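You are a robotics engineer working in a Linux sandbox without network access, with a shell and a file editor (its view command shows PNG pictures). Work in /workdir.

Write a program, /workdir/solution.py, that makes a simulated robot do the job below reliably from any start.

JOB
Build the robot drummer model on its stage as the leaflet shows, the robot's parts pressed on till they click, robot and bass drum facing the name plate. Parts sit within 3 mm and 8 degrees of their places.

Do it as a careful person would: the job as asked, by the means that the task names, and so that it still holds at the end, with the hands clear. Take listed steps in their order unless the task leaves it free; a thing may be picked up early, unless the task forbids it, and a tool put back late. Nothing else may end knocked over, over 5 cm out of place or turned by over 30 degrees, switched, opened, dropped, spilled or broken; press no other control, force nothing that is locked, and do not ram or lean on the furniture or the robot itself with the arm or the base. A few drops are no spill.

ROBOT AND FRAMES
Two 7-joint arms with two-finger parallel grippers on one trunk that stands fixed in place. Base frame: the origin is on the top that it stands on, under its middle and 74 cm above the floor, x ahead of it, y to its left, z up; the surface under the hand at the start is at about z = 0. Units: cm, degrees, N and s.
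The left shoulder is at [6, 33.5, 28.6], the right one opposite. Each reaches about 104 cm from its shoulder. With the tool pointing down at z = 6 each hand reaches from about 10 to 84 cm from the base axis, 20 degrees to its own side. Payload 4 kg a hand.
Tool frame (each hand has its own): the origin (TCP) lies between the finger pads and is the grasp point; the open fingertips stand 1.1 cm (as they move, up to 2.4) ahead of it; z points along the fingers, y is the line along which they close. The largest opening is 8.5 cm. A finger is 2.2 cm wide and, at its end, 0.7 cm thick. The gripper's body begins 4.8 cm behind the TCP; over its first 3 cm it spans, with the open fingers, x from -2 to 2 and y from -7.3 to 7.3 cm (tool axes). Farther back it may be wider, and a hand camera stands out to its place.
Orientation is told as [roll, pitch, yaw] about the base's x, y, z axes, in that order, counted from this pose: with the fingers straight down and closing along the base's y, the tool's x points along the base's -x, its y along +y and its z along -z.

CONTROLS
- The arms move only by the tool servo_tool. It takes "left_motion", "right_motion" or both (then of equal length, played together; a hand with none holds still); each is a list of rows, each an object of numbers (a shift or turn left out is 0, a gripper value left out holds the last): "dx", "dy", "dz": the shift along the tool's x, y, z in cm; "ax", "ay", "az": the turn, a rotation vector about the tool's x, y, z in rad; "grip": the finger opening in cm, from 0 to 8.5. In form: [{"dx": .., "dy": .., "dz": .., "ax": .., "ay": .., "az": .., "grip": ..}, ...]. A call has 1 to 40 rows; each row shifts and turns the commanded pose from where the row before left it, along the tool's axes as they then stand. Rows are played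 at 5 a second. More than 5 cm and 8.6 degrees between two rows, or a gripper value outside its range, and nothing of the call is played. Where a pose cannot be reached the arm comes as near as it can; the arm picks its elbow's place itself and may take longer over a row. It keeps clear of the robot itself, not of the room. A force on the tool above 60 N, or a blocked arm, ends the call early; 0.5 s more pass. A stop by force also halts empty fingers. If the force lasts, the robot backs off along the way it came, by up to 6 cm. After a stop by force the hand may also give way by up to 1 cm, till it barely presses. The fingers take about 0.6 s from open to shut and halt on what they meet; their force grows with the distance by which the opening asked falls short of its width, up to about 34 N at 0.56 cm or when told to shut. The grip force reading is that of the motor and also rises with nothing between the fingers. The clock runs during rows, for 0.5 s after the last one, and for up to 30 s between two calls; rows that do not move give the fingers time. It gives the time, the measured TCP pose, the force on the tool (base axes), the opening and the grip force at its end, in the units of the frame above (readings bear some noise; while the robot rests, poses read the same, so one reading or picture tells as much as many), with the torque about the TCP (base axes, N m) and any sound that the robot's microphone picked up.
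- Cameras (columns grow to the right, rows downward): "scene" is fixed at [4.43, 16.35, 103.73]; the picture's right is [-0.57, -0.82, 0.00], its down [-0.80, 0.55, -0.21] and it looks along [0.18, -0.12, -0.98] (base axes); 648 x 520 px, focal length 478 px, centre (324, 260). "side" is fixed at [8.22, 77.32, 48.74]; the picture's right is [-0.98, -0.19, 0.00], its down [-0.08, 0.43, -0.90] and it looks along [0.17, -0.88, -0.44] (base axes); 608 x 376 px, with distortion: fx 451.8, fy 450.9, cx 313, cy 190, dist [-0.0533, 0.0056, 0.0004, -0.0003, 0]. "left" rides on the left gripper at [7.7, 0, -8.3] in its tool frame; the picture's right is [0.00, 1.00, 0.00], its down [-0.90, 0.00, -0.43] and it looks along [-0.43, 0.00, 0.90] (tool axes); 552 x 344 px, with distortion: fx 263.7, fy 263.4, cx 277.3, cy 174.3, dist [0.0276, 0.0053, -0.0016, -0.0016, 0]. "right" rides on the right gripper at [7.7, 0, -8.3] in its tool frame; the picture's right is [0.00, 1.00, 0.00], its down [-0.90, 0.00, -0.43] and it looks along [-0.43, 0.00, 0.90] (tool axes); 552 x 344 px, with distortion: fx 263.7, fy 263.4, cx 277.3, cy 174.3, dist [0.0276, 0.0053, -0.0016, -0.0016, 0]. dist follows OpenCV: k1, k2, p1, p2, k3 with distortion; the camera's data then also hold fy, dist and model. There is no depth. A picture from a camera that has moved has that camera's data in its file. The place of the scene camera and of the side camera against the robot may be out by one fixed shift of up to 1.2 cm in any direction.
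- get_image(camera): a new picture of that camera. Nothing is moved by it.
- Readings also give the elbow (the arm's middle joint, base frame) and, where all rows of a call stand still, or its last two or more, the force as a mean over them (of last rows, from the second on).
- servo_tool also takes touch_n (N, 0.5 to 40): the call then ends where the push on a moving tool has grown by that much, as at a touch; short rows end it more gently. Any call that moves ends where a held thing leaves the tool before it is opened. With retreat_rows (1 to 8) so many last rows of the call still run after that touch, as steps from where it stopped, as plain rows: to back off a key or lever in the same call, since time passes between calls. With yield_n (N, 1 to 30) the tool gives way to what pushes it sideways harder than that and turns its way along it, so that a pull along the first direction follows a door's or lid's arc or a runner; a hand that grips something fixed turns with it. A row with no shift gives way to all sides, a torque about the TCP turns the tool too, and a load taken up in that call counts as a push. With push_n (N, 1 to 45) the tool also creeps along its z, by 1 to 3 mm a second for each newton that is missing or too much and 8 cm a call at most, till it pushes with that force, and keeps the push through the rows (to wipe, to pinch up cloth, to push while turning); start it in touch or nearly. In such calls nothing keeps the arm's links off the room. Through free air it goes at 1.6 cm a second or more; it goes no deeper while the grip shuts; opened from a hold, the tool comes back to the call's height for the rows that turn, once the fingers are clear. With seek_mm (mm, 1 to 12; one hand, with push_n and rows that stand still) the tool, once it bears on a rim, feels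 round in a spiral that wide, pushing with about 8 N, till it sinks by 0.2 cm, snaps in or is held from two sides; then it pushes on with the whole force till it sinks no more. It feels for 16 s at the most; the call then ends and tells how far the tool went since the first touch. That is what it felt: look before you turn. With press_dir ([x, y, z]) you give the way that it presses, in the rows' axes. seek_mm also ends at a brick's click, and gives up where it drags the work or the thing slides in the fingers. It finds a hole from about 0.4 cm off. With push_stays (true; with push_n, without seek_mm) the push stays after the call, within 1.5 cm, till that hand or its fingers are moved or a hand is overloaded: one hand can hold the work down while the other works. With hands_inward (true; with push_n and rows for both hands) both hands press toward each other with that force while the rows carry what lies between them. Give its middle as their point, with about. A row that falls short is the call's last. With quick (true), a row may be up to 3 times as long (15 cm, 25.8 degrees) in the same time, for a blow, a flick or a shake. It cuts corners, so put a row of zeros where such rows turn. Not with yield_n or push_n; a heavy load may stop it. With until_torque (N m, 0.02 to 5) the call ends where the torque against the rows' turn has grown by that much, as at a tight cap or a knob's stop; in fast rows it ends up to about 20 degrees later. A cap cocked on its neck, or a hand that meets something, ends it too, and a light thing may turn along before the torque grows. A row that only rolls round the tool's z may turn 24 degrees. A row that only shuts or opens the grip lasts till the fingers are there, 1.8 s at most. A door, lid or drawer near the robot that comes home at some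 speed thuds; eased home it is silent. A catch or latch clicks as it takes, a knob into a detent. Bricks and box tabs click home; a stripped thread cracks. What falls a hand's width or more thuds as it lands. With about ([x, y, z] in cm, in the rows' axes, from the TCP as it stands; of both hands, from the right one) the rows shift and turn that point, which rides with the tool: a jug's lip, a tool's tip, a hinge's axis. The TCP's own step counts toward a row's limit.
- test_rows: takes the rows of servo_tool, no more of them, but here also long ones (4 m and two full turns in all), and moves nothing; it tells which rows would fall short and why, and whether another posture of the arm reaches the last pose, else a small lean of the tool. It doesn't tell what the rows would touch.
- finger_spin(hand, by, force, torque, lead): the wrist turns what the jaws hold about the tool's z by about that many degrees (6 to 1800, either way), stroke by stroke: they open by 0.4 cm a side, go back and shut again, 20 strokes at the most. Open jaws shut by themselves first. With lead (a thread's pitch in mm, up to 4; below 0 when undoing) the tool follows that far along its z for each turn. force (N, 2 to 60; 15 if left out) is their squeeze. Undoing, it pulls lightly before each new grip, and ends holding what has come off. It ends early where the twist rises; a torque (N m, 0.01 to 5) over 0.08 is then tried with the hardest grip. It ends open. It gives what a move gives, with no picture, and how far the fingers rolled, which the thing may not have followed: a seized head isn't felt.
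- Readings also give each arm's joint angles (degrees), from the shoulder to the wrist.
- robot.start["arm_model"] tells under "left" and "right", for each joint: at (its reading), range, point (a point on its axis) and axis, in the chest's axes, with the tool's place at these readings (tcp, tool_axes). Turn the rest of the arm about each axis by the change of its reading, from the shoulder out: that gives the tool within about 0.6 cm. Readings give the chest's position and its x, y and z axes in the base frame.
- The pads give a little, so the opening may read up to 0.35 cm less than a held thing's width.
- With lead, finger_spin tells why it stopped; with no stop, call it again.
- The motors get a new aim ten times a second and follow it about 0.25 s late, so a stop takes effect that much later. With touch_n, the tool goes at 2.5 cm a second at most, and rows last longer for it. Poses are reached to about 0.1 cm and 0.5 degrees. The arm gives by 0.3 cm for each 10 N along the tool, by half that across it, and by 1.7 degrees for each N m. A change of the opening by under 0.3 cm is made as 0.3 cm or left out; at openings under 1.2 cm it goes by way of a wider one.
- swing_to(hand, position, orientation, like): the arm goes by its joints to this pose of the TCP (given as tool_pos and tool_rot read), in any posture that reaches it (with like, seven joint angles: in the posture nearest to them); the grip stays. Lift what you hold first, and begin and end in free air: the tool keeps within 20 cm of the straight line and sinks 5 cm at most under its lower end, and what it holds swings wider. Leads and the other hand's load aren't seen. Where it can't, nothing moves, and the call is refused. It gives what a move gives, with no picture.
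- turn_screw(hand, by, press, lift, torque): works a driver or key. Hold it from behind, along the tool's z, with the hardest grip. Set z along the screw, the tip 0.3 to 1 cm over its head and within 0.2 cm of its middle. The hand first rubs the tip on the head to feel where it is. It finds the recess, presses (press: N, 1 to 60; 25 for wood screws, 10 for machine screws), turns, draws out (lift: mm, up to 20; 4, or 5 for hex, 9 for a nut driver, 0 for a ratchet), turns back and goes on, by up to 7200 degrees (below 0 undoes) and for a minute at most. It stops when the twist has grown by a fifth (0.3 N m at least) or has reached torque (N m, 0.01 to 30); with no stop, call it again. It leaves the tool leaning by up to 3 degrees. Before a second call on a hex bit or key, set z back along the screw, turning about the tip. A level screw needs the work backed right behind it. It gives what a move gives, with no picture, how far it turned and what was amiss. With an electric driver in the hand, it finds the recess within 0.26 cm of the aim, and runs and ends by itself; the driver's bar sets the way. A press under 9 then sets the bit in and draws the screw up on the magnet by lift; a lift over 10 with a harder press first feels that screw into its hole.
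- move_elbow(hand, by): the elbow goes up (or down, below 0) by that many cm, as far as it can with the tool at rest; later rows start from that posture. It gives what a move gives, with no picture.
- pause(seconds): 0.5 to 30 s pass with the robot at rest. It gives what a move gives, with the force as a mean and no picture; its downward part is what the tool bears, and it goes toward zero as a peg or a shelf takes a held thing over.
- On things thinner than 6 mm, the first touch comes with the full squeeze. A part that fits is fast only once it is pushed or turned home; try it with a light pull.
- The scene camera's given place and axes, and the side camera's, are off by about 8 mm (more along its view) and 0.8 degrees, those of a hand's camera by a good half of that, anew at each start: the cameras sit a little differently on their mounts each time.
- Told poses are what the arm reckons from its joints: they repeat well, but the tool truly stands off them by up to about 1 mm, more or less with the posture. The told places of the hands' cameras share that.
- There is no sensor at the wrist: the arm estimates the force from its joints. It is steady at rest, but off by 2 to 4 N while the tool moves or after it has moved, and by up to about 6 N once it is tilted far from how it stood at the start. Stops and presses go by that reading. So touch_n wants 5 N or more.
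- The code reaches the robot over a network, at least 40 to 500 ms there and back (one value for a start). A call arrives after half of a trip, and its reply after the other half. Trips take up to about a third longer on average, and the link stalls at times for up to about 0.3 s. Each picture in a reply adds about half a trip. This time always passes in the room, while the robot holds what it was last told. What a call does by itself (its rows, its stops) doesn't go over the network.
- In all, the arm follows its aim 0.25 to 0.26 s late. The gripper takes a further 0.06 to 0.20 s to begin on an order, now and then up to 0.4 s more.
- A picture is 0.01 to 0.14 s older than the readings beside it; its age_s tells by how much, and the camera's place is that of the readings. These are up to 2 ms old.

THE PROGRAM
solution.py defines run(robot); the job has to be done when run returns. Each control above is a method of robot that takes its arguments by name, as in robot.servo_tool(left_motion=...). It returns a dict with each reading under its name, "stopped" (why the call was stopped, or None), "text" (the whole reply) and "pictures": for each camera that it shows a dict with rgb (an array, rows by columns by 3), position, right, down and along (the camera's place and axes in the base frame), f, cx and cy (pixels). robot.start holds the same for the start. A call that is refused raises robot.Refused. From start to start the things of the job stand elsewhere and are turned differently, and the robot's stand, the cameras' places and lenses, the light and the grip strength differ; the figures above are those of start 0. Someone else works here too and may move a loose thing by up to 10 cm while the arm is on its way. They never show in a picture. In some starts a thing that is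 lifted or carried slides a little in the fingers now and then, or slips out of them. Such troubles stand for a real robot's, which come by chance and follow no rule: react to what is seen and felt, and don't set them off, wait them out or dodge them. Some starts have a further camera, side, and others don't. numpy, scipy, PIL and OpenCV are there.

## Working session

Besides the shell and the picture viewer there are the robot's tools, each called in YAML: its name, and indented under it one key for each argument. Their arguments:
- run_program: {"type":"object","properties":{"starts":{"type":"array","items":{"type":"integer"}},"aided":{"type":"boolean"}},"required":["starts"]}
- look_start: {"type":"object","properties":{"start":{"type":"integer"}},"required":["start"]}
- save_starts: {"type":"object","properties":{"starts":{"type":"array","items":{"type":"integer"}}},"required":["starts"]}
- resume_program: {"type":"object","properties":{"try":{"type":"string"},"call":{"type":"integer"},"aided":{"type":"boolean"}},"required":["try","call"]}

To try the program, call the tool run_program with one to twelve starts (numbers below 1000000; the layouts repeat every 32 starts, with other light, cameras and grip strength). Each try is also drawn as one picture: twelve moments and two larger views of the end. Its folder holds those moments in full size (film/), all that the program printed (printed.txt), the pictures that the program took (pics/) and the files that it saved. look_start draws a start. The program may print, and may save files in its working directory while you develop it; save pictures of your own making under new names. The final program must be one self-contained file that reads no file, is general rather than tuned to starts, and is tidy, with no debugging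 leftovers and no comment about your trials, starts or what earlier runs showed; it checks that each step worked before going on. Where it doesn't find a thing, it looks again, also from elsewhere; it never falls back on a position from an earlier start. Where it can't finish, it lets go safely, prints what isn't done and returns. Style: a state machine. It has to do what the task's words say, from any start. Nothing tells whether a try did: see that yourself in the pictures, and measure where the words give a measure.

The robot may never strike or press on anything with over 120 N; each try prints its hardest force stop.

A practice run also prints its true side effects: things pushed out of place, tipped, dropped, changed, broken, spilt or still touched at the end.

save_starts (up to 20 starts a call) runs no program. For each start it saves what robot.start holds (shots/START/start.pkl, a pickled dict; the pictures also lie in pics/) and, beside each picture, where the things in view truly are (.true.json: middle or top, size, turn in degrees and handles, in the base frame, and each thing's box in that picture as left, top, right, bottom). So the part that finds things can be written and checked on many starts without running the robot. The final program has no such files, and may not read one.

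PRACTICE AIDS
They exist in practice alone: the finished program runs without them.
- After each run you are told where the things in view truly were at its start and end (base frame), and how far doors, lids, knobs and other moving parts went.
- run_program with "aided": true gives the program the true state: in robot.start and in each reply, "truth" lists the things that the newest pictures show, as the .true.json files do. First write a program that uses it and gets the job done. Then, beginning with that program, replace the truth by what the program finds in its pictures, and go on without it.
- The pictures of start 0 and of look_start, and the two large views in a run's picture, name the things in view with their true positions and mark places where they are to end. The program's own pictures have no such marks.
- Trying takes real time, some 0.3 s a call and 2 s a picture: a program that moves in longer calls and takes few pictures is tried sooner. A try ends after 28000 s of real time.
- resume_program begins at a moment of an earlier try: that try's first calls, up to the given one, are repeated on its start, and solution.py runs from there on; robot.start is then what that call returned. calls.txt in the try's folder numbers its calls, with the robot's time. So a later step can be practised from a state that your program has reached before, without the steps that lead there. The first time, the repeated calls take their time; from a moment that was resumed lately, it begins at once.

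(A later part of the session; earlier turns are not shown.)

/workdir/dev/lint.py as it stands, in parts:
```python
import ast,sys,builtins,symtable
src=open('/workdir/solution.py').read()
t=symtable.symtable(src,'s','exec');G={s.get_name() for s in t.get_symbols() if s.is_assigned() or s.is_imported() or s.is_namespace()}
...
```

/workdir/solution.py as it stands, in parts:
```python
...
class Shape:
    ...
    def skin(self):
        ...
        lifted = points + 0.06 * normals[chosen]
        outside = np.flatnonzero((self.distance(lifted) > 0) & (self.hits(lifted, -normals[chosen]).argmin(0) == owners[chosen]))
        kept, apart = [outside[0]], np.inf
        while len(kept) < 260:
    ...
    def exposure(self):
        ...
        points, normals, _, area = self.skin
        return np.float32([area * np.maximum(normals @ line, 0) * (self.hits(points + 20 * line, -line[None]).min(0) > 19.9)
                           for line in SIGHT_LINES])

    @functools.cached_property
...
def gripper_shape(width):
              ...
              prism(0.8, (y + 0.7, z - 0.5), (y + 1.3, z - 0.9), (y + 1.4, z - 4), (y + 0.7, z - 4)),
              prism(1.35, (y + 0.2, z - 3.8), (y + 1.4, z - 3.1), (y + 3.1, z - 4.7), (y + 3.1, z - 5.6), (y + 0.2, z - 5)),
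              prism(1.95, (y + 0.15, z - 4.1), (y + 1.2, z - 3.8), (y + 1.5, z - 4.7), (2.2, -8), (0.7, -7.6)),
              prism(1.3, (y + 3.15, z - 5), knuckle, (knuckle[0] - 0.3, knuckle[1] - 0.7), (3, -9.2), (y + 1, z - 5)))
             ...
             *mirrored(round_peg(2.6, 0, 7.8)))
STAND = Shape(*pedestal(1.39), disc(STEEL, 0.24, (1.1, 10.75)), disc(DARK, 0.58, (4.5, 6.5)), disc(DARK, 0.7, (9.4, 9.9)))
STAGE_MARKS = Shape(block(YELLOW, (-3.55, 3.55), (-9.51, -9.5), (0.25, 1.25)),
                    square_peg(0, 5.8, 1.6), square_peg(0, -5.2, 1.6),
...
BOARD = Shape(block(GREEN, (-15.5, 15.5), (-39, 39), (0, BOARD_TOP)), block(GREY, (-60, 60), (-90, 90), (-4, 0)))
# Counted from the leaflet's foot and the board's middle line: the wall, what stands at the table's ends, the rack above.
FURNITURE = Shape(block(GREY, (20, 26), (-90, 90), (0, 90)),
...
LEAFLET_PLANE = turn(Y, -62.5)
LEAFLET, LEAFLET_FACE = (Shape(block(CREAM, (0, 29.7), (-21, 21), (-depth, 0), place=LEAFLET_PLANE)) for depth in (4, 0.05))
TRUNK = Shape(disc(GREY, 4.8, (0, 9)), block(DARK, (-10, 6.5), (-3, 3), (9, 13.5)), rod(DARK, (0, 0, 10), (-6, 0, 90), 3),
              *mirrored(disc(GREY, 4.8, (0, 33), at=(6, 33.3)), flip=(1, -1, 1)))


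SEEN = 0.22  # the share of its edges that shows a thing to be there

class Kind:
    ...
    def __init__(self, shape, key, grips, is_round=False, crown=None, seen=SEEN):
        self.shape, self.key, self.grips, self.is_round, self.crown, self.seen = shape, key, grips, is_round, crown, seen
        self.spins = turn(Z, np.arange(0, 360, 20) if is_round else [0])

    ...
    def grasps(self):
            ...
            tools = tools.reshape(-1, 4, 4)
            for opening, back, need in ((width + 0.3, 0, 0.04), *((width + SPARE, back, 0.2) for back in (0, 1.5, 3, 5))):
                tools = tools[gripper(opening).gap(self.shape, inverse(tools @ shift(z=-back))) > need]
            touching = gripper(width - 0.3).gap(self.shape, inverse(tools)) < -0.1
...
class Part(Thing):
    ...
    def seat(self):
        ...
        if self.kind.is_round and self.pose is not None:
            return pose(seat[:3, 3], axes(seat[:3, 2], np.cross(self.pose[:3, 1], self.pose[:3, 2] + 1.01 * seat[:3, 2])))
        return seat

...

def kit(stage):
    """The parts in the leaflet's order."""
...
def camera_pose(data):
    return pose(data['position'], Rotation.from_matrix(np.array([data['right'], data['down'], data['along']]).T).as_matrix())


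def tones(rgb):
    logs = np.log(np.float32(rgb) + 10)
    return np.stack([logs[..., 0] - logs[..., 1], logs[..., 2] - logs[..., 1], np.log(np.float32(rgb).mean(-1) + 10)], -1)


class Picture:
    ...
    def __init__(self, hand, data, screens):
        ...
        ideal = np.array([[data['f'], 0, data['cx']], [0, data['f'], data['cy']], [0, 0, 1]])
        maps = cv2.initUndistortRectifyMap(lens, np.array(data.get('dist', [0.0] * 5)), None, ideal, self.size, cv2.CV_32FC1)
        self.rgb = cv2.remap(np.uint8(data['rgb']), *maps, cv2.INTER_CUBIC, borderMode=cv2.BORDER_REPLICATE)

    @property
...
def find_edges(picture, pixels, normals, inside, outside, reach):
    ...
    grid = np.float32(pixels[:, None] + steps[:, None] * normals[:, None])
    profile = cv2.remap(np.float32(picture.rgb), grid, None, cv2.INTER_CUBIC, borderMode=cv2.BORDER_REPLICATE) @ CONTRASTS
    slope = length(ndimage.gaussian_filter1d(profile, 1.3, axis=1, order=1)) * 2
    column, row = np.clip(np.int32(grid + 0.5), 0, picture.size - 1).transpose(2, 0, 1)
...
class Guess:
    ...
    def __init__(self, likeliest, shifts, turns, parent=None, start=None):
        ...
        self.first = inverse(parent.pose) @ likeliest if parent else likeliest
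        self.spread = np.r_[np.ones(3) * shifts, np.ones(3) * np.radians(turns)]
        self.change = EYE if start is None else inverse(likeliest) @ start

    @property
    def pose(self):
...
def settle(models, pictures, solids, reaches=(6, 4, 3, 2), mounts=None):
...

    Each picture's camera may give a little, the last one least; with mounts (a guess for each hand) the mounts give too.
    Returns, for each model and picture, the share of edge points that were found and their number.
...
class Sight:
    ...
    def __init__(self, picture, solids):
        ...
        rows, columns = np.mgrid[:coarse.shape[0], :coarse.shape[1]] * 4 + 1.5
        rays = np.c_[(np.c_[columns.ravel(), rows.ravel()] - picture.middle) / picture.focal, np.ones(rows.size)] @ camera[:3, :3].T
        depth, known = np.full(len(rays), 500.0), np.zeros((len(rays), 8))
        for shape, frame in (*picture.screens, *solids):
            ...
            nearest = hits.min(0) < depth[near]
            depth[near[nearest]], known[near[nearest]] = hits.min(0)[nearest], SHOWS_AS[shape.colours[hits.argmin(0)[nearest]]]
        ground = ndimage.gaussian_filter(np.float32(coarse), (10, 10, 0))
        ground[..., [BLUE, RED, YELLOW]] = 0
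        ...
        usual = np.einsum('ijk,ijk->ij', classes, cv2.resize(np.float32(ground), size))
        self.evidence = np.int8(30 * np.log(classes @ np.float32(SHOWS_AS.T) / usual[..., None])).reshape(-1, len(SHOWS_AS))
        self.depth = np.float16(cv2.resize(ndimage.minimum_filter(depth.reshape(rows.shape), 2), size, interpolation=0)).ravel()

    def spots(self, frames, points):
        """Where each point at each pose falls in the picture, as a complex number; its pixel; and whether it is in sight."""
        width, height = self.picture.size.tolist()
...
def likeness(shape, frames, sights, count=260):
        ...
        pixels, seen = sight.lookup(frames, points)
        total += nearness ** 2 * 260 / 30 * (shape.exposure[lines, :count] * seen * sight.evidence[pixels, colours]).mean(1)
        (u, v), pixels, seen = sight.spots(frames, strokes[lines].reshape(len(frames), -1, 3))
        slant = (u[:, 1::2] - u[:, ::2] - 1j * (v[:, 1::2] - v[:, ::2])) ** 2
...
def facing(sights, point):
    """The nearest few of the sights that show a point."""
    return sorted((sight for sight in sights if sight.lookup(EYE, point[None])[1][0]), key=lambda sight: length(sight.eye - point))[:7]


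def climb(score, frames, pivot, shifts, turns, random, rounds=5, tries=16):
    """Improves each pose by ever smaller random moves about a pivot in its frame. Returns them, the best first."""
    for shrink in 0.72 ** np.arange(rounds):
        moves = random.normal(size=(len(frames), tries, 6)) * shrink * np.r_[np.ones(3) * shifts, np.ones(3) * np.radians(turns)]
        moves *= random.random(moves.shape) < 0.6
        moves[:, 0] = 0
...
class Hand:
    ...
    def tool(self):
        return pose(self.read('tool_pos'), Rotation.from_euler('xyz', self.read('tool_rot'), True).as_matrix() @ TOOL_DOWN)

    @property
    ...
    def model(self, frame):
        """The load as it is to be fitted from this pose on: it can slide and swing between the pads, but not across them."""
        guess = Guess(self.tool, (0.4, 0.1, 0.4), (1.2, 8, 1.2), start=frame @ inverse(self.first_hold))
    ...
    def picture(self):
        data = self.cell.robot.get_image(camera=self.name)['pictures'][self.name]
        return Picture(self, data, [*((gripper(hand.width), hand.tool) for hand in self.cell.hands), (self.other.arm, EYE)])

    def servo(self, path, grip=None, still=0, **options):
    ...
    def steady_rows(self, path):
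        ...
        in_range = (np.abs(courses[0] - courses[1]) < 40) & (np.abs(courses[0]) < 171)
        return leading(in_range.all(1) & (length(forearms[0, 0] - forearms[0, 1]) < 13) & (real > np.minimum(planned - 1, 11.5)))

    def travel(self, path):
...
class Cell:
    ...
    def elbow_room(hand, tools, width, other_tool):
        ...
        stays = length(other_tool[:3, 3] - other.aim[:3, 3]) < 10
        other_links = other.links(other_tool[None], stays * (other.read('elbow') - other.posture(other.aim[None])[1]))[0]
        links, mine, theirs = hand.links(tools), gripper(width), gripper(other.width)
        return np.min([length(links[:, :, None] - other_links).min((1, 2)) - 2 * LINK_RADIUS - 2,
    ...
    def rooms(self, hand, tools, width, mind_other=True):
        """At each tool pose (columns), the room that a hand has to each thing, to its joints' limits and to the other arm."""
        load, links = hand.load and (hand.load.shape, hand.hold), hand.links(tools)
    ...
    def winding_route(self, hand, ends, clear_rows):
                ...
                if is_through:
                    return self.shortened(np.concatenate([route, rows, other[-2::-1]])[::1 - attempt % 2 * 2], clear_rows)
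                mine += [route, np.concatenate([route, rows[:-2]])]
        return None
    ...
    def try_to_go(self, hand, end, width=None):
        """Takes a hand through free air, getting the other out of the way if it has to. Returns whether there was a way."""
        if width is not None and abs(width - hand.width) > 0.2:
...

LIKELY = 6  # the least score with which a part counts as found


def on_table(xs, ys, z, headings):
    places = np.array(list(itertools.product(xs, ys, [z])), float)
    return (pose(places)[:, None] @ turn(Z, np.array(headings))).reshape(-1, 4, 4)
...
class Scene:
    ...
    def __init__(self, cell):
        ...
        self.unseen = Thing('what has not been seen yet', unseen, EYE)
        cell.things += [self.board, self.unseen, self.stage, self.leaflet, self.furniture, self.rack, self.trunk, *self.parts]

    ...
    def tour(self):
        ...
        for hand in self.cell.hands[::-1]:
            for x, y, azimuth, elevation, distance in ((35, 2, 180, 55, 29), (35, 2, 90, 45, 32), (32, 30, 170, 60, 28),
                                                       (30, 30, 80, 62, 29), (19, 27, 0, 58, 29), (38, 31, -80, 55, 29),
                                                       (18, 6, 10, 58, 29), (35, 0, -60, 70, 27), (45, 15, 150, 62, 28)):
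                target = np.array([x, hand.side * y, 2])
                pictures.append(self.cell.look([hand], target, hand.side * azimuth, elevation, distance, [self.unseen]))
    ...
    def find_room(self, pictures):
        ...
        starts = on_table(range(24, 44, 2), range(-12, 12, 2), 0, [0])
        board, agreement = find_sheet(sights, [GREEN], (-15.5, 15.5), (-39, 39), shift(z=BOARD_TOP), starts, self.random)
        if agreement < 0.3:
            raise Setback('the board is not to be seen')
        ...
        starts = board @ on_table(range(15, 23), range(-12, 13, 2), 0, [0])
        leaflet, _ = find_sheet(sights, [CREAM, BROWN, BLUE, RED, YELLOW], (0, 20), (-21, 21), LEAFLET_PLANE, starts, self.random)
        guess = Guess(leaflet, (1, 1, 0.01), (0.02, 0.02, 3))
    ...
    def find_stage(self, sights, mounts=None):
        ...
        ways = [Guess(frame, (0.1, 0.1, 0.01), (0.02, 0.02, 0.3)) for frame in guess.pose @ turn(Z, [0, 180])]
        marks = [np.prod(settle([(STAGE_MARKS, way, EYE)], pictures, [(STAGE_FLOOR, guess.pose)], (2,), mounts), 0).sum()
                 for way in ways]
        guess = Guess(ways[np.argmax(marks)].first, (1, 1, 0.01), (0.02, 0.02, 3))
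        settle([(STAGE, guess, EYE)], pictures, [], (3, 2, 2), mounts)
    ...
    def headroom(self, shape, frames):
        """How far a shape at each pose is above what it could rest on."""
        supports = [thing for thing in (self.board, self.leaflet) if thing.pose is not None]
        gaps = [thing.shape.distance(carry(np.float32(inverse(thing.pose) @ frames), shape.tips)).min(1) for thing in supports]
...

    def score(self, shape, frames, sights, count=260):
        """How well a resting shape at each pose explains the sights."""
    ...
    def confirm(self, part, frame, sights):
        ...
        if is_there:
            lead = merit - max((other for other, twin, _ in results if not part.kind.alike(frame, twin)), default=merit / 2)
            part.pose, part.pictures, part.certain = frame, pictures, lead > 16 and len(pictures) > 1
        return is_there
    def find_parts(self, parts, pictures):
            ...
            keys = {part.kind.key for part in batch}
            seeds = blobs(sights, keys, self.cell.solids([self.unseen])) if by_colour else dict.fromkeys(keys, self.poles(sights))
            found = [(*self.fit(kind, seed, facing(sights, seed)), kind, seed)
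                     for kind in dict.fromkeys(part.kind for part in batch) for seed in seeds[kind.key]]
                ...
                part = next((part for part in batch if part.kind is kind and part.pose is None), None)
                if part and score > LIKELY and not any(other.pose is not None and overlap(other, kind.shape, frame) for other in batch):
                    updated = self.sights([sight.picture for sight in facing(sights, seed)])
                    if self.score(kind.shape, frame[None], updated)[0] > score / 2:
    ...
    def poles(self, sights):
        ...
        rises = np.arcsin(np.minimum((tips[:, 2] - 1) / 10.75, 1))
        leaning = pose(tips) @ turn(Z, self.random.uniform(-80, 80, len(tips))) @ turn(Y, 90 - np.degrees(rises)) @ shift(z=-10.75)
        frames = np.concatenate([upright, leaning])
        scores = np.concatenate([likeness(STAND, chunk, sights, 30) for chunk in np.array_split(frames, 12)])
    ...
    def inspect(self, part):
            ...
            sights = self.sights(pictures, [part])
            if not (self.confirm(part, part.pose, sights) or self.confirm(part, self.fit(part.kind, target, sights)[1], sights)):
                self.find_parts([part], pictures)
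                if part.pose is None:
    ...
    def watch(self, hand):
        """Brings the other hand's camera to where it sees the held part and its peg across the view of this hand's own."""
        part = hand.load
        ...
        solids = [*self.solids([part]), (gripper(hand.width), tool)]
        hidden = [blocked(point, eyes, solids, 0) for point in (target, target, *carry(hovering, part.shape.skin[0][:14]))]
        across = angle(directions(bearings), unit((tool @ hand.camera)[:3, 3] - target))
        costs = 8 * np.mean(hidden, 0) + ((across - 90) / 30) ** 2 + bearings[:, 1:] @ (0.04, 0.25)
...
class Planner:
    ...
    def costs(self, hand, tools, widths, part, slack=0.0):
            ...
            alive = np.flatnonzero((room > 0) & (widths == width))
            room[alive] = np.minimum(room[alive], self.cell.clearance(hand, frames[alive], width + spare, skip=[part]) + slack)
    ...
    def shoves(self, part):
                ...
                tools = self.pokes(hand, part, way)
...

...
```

```bash
cd /workdir; cp -r dev/src tmp/src_before_wrap; cat > tmp/e.py <<'EOF'
from ed import *
sub(10,'''        outside = np.flatnonzero((self.distance(lifted) > 0) & (self.hits(lifted, -normals[chosen]).argmin(0) == owners[chosen]))
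''','''        is_on_top = self.hits(lifted, -normals[chosen]).argmin(0) == owners[chosen]
        outside = np.flatnonzero((self.distance(lifted) > 0) & is_on_top)
''')
sub(10,'''        return np.float32([area * np.maximum(normals @ line, 0) * (self.hits(points + 20 * line, -line[None]).min(0) > 19.9)
                           for line in SIGHT_LINES])
''','''        is_bare = [self.hits(points + 20 * line, -line[None]).min(0) > 19.9 for line in SIGHT_LINES]
        return np.float32(area * np.maximum(SIGHT_LINES @ normals.T, 0) * is_bare)
''')
sub(20,'''(y + 3.1, z - 4.7), (y + 3.1, z - 5.6), (y + 0.2, z - 5)),''','''(y + 3.1, z - 4.7), (y + 3.1, z - 5.6),
                    (y + 0.2, z - 5)),''')
sub(21,'''disc(STEEL, 0.24, (1.1, 10.75)), disc(DARK, 0.58, (4.5, 6.5)), disc(DARK, 0.7, (9.4, 9.9)))''','''disc(STEEL, 0.24, (1.1, 10.75)),
              disc(DARK, 0.58, (4.5, 6.5)), disc(DARK, 0.7, (9.4, 9.9)))''')
sub(21,"the wall, what stands at the table's ends, the rack above.","the wall, the things at the table's ends, the rack.")
sub(21,'''place=LEAFLET_PLANE)) for depth in (4, 0.05))''','''place=LEAFLET_PLANE))
                         for depth in (4, 0.05))''')
sub(21,'''(9, 13.5)), rod(DARK, (0, 0, 10), (-6, 0, 90), 3),''','''(9, 13.5)),
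              rod(DARK, (0, 0, 10), (-6, 0, 90), 3),''')
sub(22,'''        self.shape, self.key, self.grips, self.is_round, self.crown, self.seen = shape, key, grips, is_round, crown, seen
''','''        self.shape, self.key, self.grips = shape, key, grips
        self.is_round, self.crown, self.seen = is_round, crown, seen
''')
sub(22,'''            for opening, back, need in ((width + 0.3, 0, 0.04), *((width + SPARE, back, 0.2) for back in (0, 1.5, 3, 5))):
                tools = tools[gripper(opening).gap(''','''            for spare, back, need in ((0.3, 0, 0.04), *((SPARE, back, 0.2) for back in (0, 1.5, 3, 5))):
                tools = tools[gripper(width + spare).gap(''')
sub(22,'''            return pose(seat[:3, 3], axes(seat[:3, 2], np.cross(self.pose[:3, 1], self.pose[:3, 2] + 1.01 * seat[:3, 2])))
''','''            heading = np.cross(self.pose[:3, 1], self.pose[:3, 2] + 1.01 * seat[:3, 2])
            return pose(seat[:3, 3], axes(seat[:3, 2], heading))
''')
cut(22,"def kit(stage):",None,'''LEGS_KIND = Kind(LEGS, (BLUE,), [((0, 0, 4), X, 3.6, 0), ((0, -2.4, 3.95), X, 3.5, 3), ((0, 0, 0.6), X, 2.4, 4),
                                 ((0, -1.2, 3.95), Y, 4.8, 3), ((0, -2.9, 2.25), Z, 4.5, 3)], crown=5.5)
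TORSO_KIND = Kind(TORSO, (BLUE,), [((0, 0, 2.9), Y, 2.85, 0), ((0, 0, 1.1), Y, 2.85, 1), ((0, 0, 0.5), X, 4, 2),
                                   ((2.2, 0, 2), Z, 4, 3), ((-2.2, 0, 2), Z, 4, 3)], crown=5.3)
ARM_KIND = Kind(ARM, (BLUE,), [((0, -2.9, 0.65), X, 1.2, 0), ((0, 0.3, 0.78), Z, 1.55, 1), ((0, 0.3, 0.78), X, 1.5, 2),
                               ((0, -2.2, 0.63), Z, 1.25, 2)], crown=1.55)
HEAD_KIND = Kind(HEAD, (BLUE,), [((0, 0, 1.3), Y, 2.65, 0), ((0, 0, 1.2), X, 3.8, 0.5)], crown=2.5)
BASS_KIND = Kind(BASS, (RED, CREAM), [((0, 0, 5.1), Y, 4, 0), ((0, 0, 3.9), X, 5.6, 2)])
STAND_KIND = Kind(STAND, (DARK,), [((0, 0, 9.65), X, 1.4, 2), ((0, 0, 5.5), X, 1.2, 0), ((0, 0, 4.8), X, 1.2, 0.7),
                                   ((0, 0, 0.6), X, 2.8, 1)], is_round=True, seen=0.16)


def kit(stage):
    """The parts in the leaflet's order."""
    legs = Part('legs', LEGS_KIND, stage, (0, 5.8, 1.6))
    torso = Part('torso', TORSO_KIND, legs, (0, 0, 4.6))
    bass = Part('bass drum', BASS_KIND, stage, (0, -5.2, 1.6))
    large_stand = Part("large cymbal's stand", STAND_KIND, stage, (-9.8, -5.2, 1.6))
    small_stand = Part("small cymbal's stand", STAND_KIND, stage, (9.8, -5.2, 1.6))
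    return [legs,
            torso,
            Part('right arm', ARM_KIND, torso, (-3.2, 0, 2.4)),
            Part('left arm', ARM_KIND, torso, (3.2, 0, 2.4)),
            Part('head', HEAD_KIND, torso, (0, 0, 4.4)),
            Part('snare drum', drum_kind(SNARE, 2.2, 3.6, 4.9, 1.5), stage, (6.6, 2.8, 1.6)),
            Part('floor tom', drum_kind(FLOOR_TOM, 2.3, 1.2, 5.2, 1.5), stage, (-6.6, 2.8, 1.6)),
            bass,
            Part('large tom', drum_kind(LARGE_TOM, 2, 1.1, 3.5, 1), bass, (-2.6, 0, 7.8)),
            Part('small tom', drum_kind(SMALL_TOM, 1.5, 1.1, 2.7, 1), bass, (2.6, 0, 7.8)),
            large_stand,
            small_stand,
            Part('large cymbal', cymbal_kind(2.9), large_stand, (0, 0, 9.8)),
            Part('small cymbal', cymbal_kind(2.1), small_stand, (0, 0, 9.8))]


''')
sub(22,"SEEN = 0.22  #","# ------------------------------------------------------------------------------------------------ kit\n\nSEEN = 0.22  #")
sub(30,'''    return pose(data['position'], Rotation.from_matrix(np.array([data['right'], data['down'], data['along']]).T).as_matrix())
''','''    rotation = Rotation.from_matrix(np.array([data['right'], data['down'], data['along']]).T)
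    return pose(data['position'], rotation.as_matrix())
''')
sub(30,'''    logs = np.log(np.float32(rgb) + 10)
    return np.stack([logs[..., 0] - logs[..., 1], logs[..., 2] - logs[..., 1], np.log(np.float32(rgb).mean(-1) + 10)], -1)
''','''    red, green, blue = np.moveaxis(np.log(np.float32(rgb) + 10), -1, 0)
    return np.stack([red - green, blue - green, np.log(np.float32(rgb).mean(-1) + 10)], -1)
''')
sub(30,'''        maps = cv2.initUndistortRectifyMap(lens, np.array(data.get('dist', [0.0] * 5)), None, ideal, self.size, cv2.CV_32FC1)
''','''        distortion = np.array(data.get('dist', [0.0] * 5))
        maps = cv2.initUndistortRectifyMap(lens, distortion, None, ideal, self.size, cv2.CV_32FC1)
''')
sub(30,'''borderMode=cv2.BORDER_REPLICATE) @ CONTRASTS
    slope = length(ndimage.gaussian_filter1d(profile, 1.3''','''borderMode=cv2.BORDER_REPLICATE)
    slope = length(ndimage.gaussian_filter1d(profile @ CONTRASTS, 1.3''')
sub(30,"with mounts (a guess for each hand) the mounts give too.","so may the mounts, given a guess for each hand.")
sub(35,'''        rays = np.c_[(np.c_[columns.ravel(), rows.ravel()] - picture.middle) / picture.focal, np.ones(rows.size)] @ camera[:3, :3].T
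''','''        slopes = (np.c_[columns.ravel(), rows.ravel()] - picture.middle) / picture.focal
        rays = np.c_[slopes, np.ones(rows.size)] @ camera[:3, :3].T
''')
sub(35,'''            depth[near[nearest]], known[near[nearest]] = hits.min(0)[nearest], SHOWS_AS[shape.colours[hits.argmin(0)[nearest]]]
''','''            depth[near[nearest]] = hits.min(0)[nearest]
            known[near[nearest]] = SHOWS_AS[shape.colours[hits.argmin(0)[nearest]]]
''')
sub(35,'''        self.evidence = np.int8(30 * np.log(classes @ np.float32(SHOWS_AS.T) / usual[..., None])).reshape(-1, len(SHOWS_AS))
        self.depth = np.float16(cv2.resize(ndimage.minimum_filter(depth.reshape(rows.shape), 2), size, interpolation=0)).ravel()
''','''        odds = classes @ np.float32(SHOWS_AS.T) / usual[..., None]
        self.evidence = np.int8(30 * np.log(odds)).reshape(-1, len(SHOWS_AS))
        depth = ndimage.minimum_filter(depth.reshape(rows.shape), 2)
        self.depth = np.float16(cv2.resize(depth, size, interpolation=cv2.INTER_NEAREST)).ravel()
''')
sub(35,"Where each point at each pose falls in the picture, as a complex number; its pixel; and whether it is in sight.","Where each point at each pose falls in the picture, the index of its pixel, and whether it is in sight.")
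sub(35,'''        total += nearness ** 2 * 260 / 30 * (shape.exposure[lines, :count] * seen * sight.evidence[pixels, colours]).mean(1)
''','''        evidence = shape.exposure[lines, :count] * seen * sight.evidence[pixels, colours]
        total += nearness ** 2 * 260 / 30 * evidence.mean(1)
''')
sub(35,'''    return sorted((sight for sight in sights if sight.lookup(EYE, point[None])[1][0]), key=lambda sight: length(sight.eye - point))[:7]
''','''    showing = [sight for sight in sights if sight.lookup(EYE, point[None])[1][0]]
    return sorted(showing, key=lambda sight: length(sight.eye - point))[:7]
''')
sub(35,'''    for shrink in 0.72 ** np.arange(rounds):
        moves = random.normal(size=(len(frames), tries, 6)) * shrink * np.r_[np.ones(3) * shifts, np.ones(3) * np.radians(turns)]
''','''    spread = np.r_[np.ones(3) * shifts, np.ones(3) * np.radians(turns)]
    for shrink in 0.72 ** np.arange(rounds):
        moves = random.normal(size=(len(frames), tries, 6)) * shrink * spread
''')
sub(40,'''        return pose(self.read('tool_pos'), Rotation.from_euler('xyz', self.read('tool_rot'), True).as_matrix() @ TOOL_DOWN)
''','''        rotation = Rotation.from_euler('xyz', self.read('tool_rot'), True)
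        return pose(self.read('tool_pos'), rotation.as_matrix() @ TOOL_DOWN)
''')
sub(40,"The load as it is to be fitted from this pose on: it can slide and swing between the pads, but not across them.","The load as it is to be fitted from this pose: it can slide and swing between the pads, not across them.")
sub(40,'''        return Picture(self, data, [*((gripper(hand.width), hand.tool) for hand in self.cell.hands), (self.other.arm, EYE)])
''','''        grippers = [(gripper(hand.width), hand.tool) for hand in self.cell.hands]
        return Picture(self, data, [*grippers, (self.other.arm, EYE)])
''')
sub(40,'''        return leading(in_range.all(1) & (length(forearms[0, 0] - forearms[0, 1]) < 13) & (real > np.minimum(planned - 1, 11.5)))
''','''        on_course = in_range.all(1) & (length(forearms[0, 0] - forearms[0, 1]) < 13)
        return leading(on_course & (real > np.minimum(planned - 1, 11.5)))
''')
sub(40,'''        other_links = other.links(other_tool[None], stays * (other.read('elbow') - other.posture(other.aim[None])[1]))[0]
''','''        sag = other.read('elbow') - other.posture(other.aim[None])[1]
        other_links = other.links(other_tool[None], stays * sag)[0]
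''')
sub(40,"At each tool pose (columns), the room that a hand has to each thing, to its joints' limits and to the other arm.","At each tool pose (columns), a hand's room to each thing, to its joints' limits and to the other arm.")
sub(40,'''                    return self.shortened(np.concatenate([route, rows, other[-2::-1]])[::1 - attempt % 2 * 2], clear_rows)
''','''                    whole = np.concatenate([route, rows, other[-2::-1]])
                    return self.shortened(whole[::-1] if attempt % 2 else whole, clear_rows)
''')
sub(40,"Takes a hand through free air, getting the other out of the way if it has to. Returns whether there was a way.","Takes a hand through free air, moving the other aside if it has to. Returns whether there was a way.")
sub(50,"self.furniture, self.rack, self.trunk, *self.parts]","self.furniture, self.rack, self.trunk]\n        cell.things += self.parts")
cut(50,"            for x, y, azimuth, elevation, distance in ((35","                target = np.array([x, hand","            for x, y, azimuth, elevation, distance in TOUR:\n")
sub(50,'''
LIKELY = 6  # the least score with which a part counts as found
''','''LIKELY = 6  # the least score with which a part counts as found
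# The views that cover one half of the table: the x and y of the spot looked at, azimuth, elevation and distance.
TOUR = ((35, 2, 180, 55, 29), (35, 2, 90, 45, 32), (32, 30, 170, 60, 28), (30, 30, 80, 62, 29), (19, 27, 0, 58, 29),
        (38, 31, -80, 55, 29), (18, 6, 10, 58, 29), (35, 0, -60, 70, 27), (45, 15, 150, 62, 28))
''')
sub(50,"board, agreement = find_sheet(sights, [GREEN], (-15.5, 15.5), (-39, 39), shift(z=BOARD_TOP), starts, self.random)","board, match = find_sheet(sights, [GREEN], (-15.5, 15.5), (-39, 39), shift(z=BOARD_TOP), starts, self.random)")
sub(50,"if agreement < 0.3:","if match < 0.3:")
sub(50,'''        leaflet, _ = find_sheet(sights, [CREAM, BROWN, BLUE, RED, YELLOW], (0, 20)''','''        printed = [CREAM, BROWN, BLUE, RED, YELLOW]
        leaflet, _ = find_sheet(sights, printed, (0, 20)''')
sub(50,'''        marks = [np.prod(settle([(STAGE_MARKS, way, EYE)], pictures, [(STAGE_FLOOR, guess.pose)], (2,), mounts), 0).sum()
                 for way in ways]
''','''        floor = [(STAGE_FLOOR, guess.pose)]
        marks = [np.prod(settle([(STAGE_MARKS, way, EYE)], pictures, floor, (2,), mounts), 0).sum() for way in ways]
''')
cut(50,"        supports = [thing for thing in (self.board","    def score(self",'''        supports = ((BOARD, self.board.pose), (LEAFLET, self.leaflet.pose), (STAGE_SLAB, self.stage.pose))
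        return np.min([support.distance(carry(np.float32(inverse(place) @ frames), shape.tips)).min(1)
                       for support, place in supports if place is not None], 0)

''')
sub(50,'''            lead = merit - max((other for other, twin, _ in results if not part.kind.alike(frame, twin)), default=merit / 2)
''','''            rivals = [other for other, twin, _ in results if not part.kind.alike(frame, twin)]
            lead = merit - max(rivals, default=merit / 2)
''')
sub(50,'''            seeds = blobs(sights, keys, self.cell.solids([self.unseen])) if by_colour else dict.fromkeys(keys, self.poles(sights))
''','''            if by_colour:
                seeds = blobs(sights, keys, self.cell.solids([self.unseen]))
            else:
                seeds = dict.fromkeys(keys, self.poles(sights))
''')
sub(50,'''                if part and score > LIKELY and not any(other.pose is not None and overlap(other, kind.shape, frame) for other in batch):
''','''                placed = [other for other in batch if other.pose is not None]
                if part and score > LIKELY and not any(overlap(other, kind.shape, frame) for other in placed):
''')
sub(50,'''        leaning = pose(tips) @ turn(Z, self.random.uniform(-80, 80, len(tips))) @ turn(Y, 90 - np.degrees(rises)) @ shift(z=-10.75)
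''','''        headings = self.random.uniform(-80, 80, len(tips))
        leaning = pose(tips) @ turn(Z, headings) @ turn(Y, 90 - np.degrees(rises)) @ shift(z=-10.75)
''')
sub(50,'''sights) or self.confirm(part, self.fit(part.kind, target, sights)[1], sights)):''','''sights)
                    or self.confirm(part, self.fit(part.kind, target, sights)[1], sights)):''')
sub(50,"Brings the other hand's camera to where it sees the held part and its peg across the view of this hand's own.","Brings the other hand's camera to where it sees the held part and its peg across this hand's view.")
sub(50,'''        hidden = [blocked(point, eyes, solids, 0) for point in (target, target, *carry(hovering, part.shape.skin[0][:14]))]
''','''        points = (target, target, *carry(hovering, part.shape.skin[0][:14]))
        hidden = [blocked(point, eyes, solids, 0) for point in points]
''')
sub(60,'''            room[alive] = np.minimum(room[alive], self.cell.clearance(hand, frames[alive], width + spare, skip=[part]) + slack)
''','''            clearance = self.cell.clearance(hand, frames[alive], width + spare, skip=[part])
            room[alive] = np.minimum(room[alive], clearance + slack)
''')
sub(60,'''                onward = min(30, *((self.table(taker, part, moved) + part.kind.grasps[2]).min() for taker in self.cell.hands))
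''','''                tables = [self.table(taker, part, moved) + part.kind.grasps[2] for taker in self.cell.hands]
                onward = min(np.min(tables), 30)
''')
sub(60,'''        for other_width, (opening, spare, back) in itertools.product(np.unique(widths), ((0, SPARE, 0), (SPARE, 0, 0), (0, SPARE, 2.5))):
''','''        moments = ((0, SPARE, 0), (SPARE, 0, 0), (0, SPARE, 2.5))
        for other_width, (opening, spare, back) in itertools.product(np.unique(widths), moments):
''')
sub(60,'''            order = order[self.cell.clearance(hand, frames[order], OPEN, (part.shape, hold) if hand is giver else None, [part]) > 2]
        gaps = length(giver.links(tools[order])[:, :-2, None] - taker.links(tools[order] @ between)[:, None, :-2]).min((1, 2))
''','''            load = (part.shape, hold) if hand is giver else None
            order = order[self.cell.clearance(hand, frames[order], OPEN, load, [part]) > 2]
        mine, theirs = giver.links(tools[order])[:, :-2], taker.links(tools[order] @ between)[:, :-2]
        gaps = length(mine[:, :, None] - theirs[:, None]).min((1, 2))
''')
cut(60,"        tools = part.seat @ shift(z=part.kind.crown + 0.4)","        return [(self.cell.hands[index // len(tools)]",'''        crown = part.seat @ shift(z=part.kind.crown + 0.4)
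        tools = crown @ leans @ pose(rotation=TOOL_DOWN) @ shift(z=-fingertip_reach(0))
        tilts = angle(tools[:, :3, 2], -Z)
        costs = np.concatenate([self.costs(hand, tools, 0.0, part) + 0.25 * hand.effort(tools) + tilts / 10
                                for hand in self.cell.hands])
''')
sub(60,'''        tools = pose(self.random.uniform((22, -32, 0), (46, 32, 0), (count, 3)), spin(self.random.uniform(-3, 3, (count, 1)) * Z) @ np.array(turns)[choice])
''','''        places = self.random.uniform((22, -32, 0), (46, 32, 0), (count, 3))
        tools = pose(places, spin(self.random.uniform(-3, 3, (count, 1)) * Z) @ np.array(turns)[choice])
''')
sub(70,"""'SURVEY CHOOSE FIND PICK SHOVE CARRY PASS_ON LINE_UP SEAT PRESS CHECK SET_DOWN RECOVER REVIEW FINISH')""","""'SURVEY CHOOSE FIND PICK SHOVE CARRY PASS_ON LINE_UP SEAT PRESS CHECK '
                           'SET_DOWN RECOVER REVIEW FINISH')""")
sub(70,"Lowers the part onto its peg by touch, pushes it home and lets go. After a miss it tries a little to one side.","Lowers the part onto its peg by touch, pushes it home and lets go. After a miss it aims a little aside.")
sub(70,'''            self.hand.slide(pose((parent.seat - parent.pose)[:3] @ self.part.offset[:, 3]) @ self.hand.aim, step=0.1, still=2)
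''','''            correction = pose((parent.seat - parent.pose)[:3] @ self.part.offset[:, 3])
            self.hand.slide(correction @ self.hand.aim, step=0.1, still=2)
''')
EOF
dev/py tmp/e.py; dev/build.sh; awk 'length>120 {print FNR": "$0}' solution.py; python3 dev/lint.py; python3 - <<'EOF'
import re
s=open('/workdir/solution.py').read()
print(len(s.split('\n')), 'lines; triple blanks:',[s[:m.start()].count('\n') for m in re.finditer(r'\n\n\n\n',s)])
for m in re.finditer(r'\n*# -{10,} .*\n*',s): print(repr(re.sub('-+','-',m.group())))
EOF
cat > tmp/cmp.py <<'EOF'
import glob,types,numpy as np,sys
from dv import *
O=types.ModuleType('O');exec(''.join(open(f).read() for f in sorted(glob.glob('/workdir/tmp/src_before_wrap/[0-9]*.py'))),O.__dict__)
res=[]
for M in (O,S):
    rp=Replay('028_start28');b=M.Builder(rp);c=b.cell;P=[]
    for i,(n,k,r) in enumerate(rp.R[:46]):
        if n=='get_image': rp.i=i-1;P.append([h for h in c.hands if h.name==k['camera']][0].picture())
        elif isinstance(r,dict): c.reading=r
    b.scene.find_room(P);b.scene.find_parts(b.scene.parts,P)
    for h in c.hands: h.aim=h.tool
    g=[next(b.planner.picks(p),None) for p in b.scene.parts[:4]]
    res.append(np.array([p.pose for p in b.scene.parts if p.pose is not None]+[x[1] for x in g]))
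    print(len(res[-1]),[len(p.kind.grasps[0]) for p in b.scene.parts],len(b.planner.presses(b.scene.parts[0])),len(b.planner.shoves(b.scene.parts[3])))
print(np.abs(res[0]-res[1]).max())
EOF
dev/py tmp/cmp.py
```

```text
unused local heights in distances
unused local self in distance
unused local ins in hits
unused local outs in hits
unused local points in exposure
unused local outline in prism
unused local cost in grasps
unused local colours in find_sheet
unused local self in pictures
unused local skip in present
unused local load in rooms
unused local links in rooms
unused local cost in park
unused local self in set_opening
unused local self in sights
unused local skip in sights
unused local floor in find_stage
unused local shape in headroom
unused local frames in headroom
unused local seeds in find_parts
unused local sights in poles
unused local eyes in watch
unused local solids in watch
unused local elevation in round_stage
unused local distance in round_stage
unused local skip in round_stage
unused local costs in picks
unused local leans in picks
unused local taker in meetings
unused local tilts in presses
unused local self in let_go
unused globals []
long []
2084 lines; triple blanks: []
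'\n\n# - poses\n\n'
'\n\n\n# - solids\n\n'
'\n\n\n# - models\n\n'
'\n\n\n# - kit\n\n'
'\n\n\n# - pictures\n\n'
'\n\n\n# - search\n\n\n'
'\n\n\n# - arms\n\n'
'\n# - scene\n\n'
'\n\n\n# - plans\n\n'
'\n\n\n# - state machine\n\n'
18 [1196, 1230, 1116, 1116, 720, 278, 186, 404, 226, 242, 333, 333, 114, 114] 5 6
18 [1196, 1230, 1116, 1116, 720, 278, 186, 404, 226, 242, 333, 333, 114, 114] 5 6
0.0
```

```bash
cd /workdir; printf '\n\n' >> dev/src/40_motion.py; tail -c 120 dev/src/40_motion.py | cat -A | tail -4; dev/build.sh dev/rec.py dev/log.py
```

```text
mera(hands, target, bearings, np.abs(changes) @ (0.06, 0.1, 0.3) + 4 * hidden)$
        return hand and hand.picture()$
$
$
```

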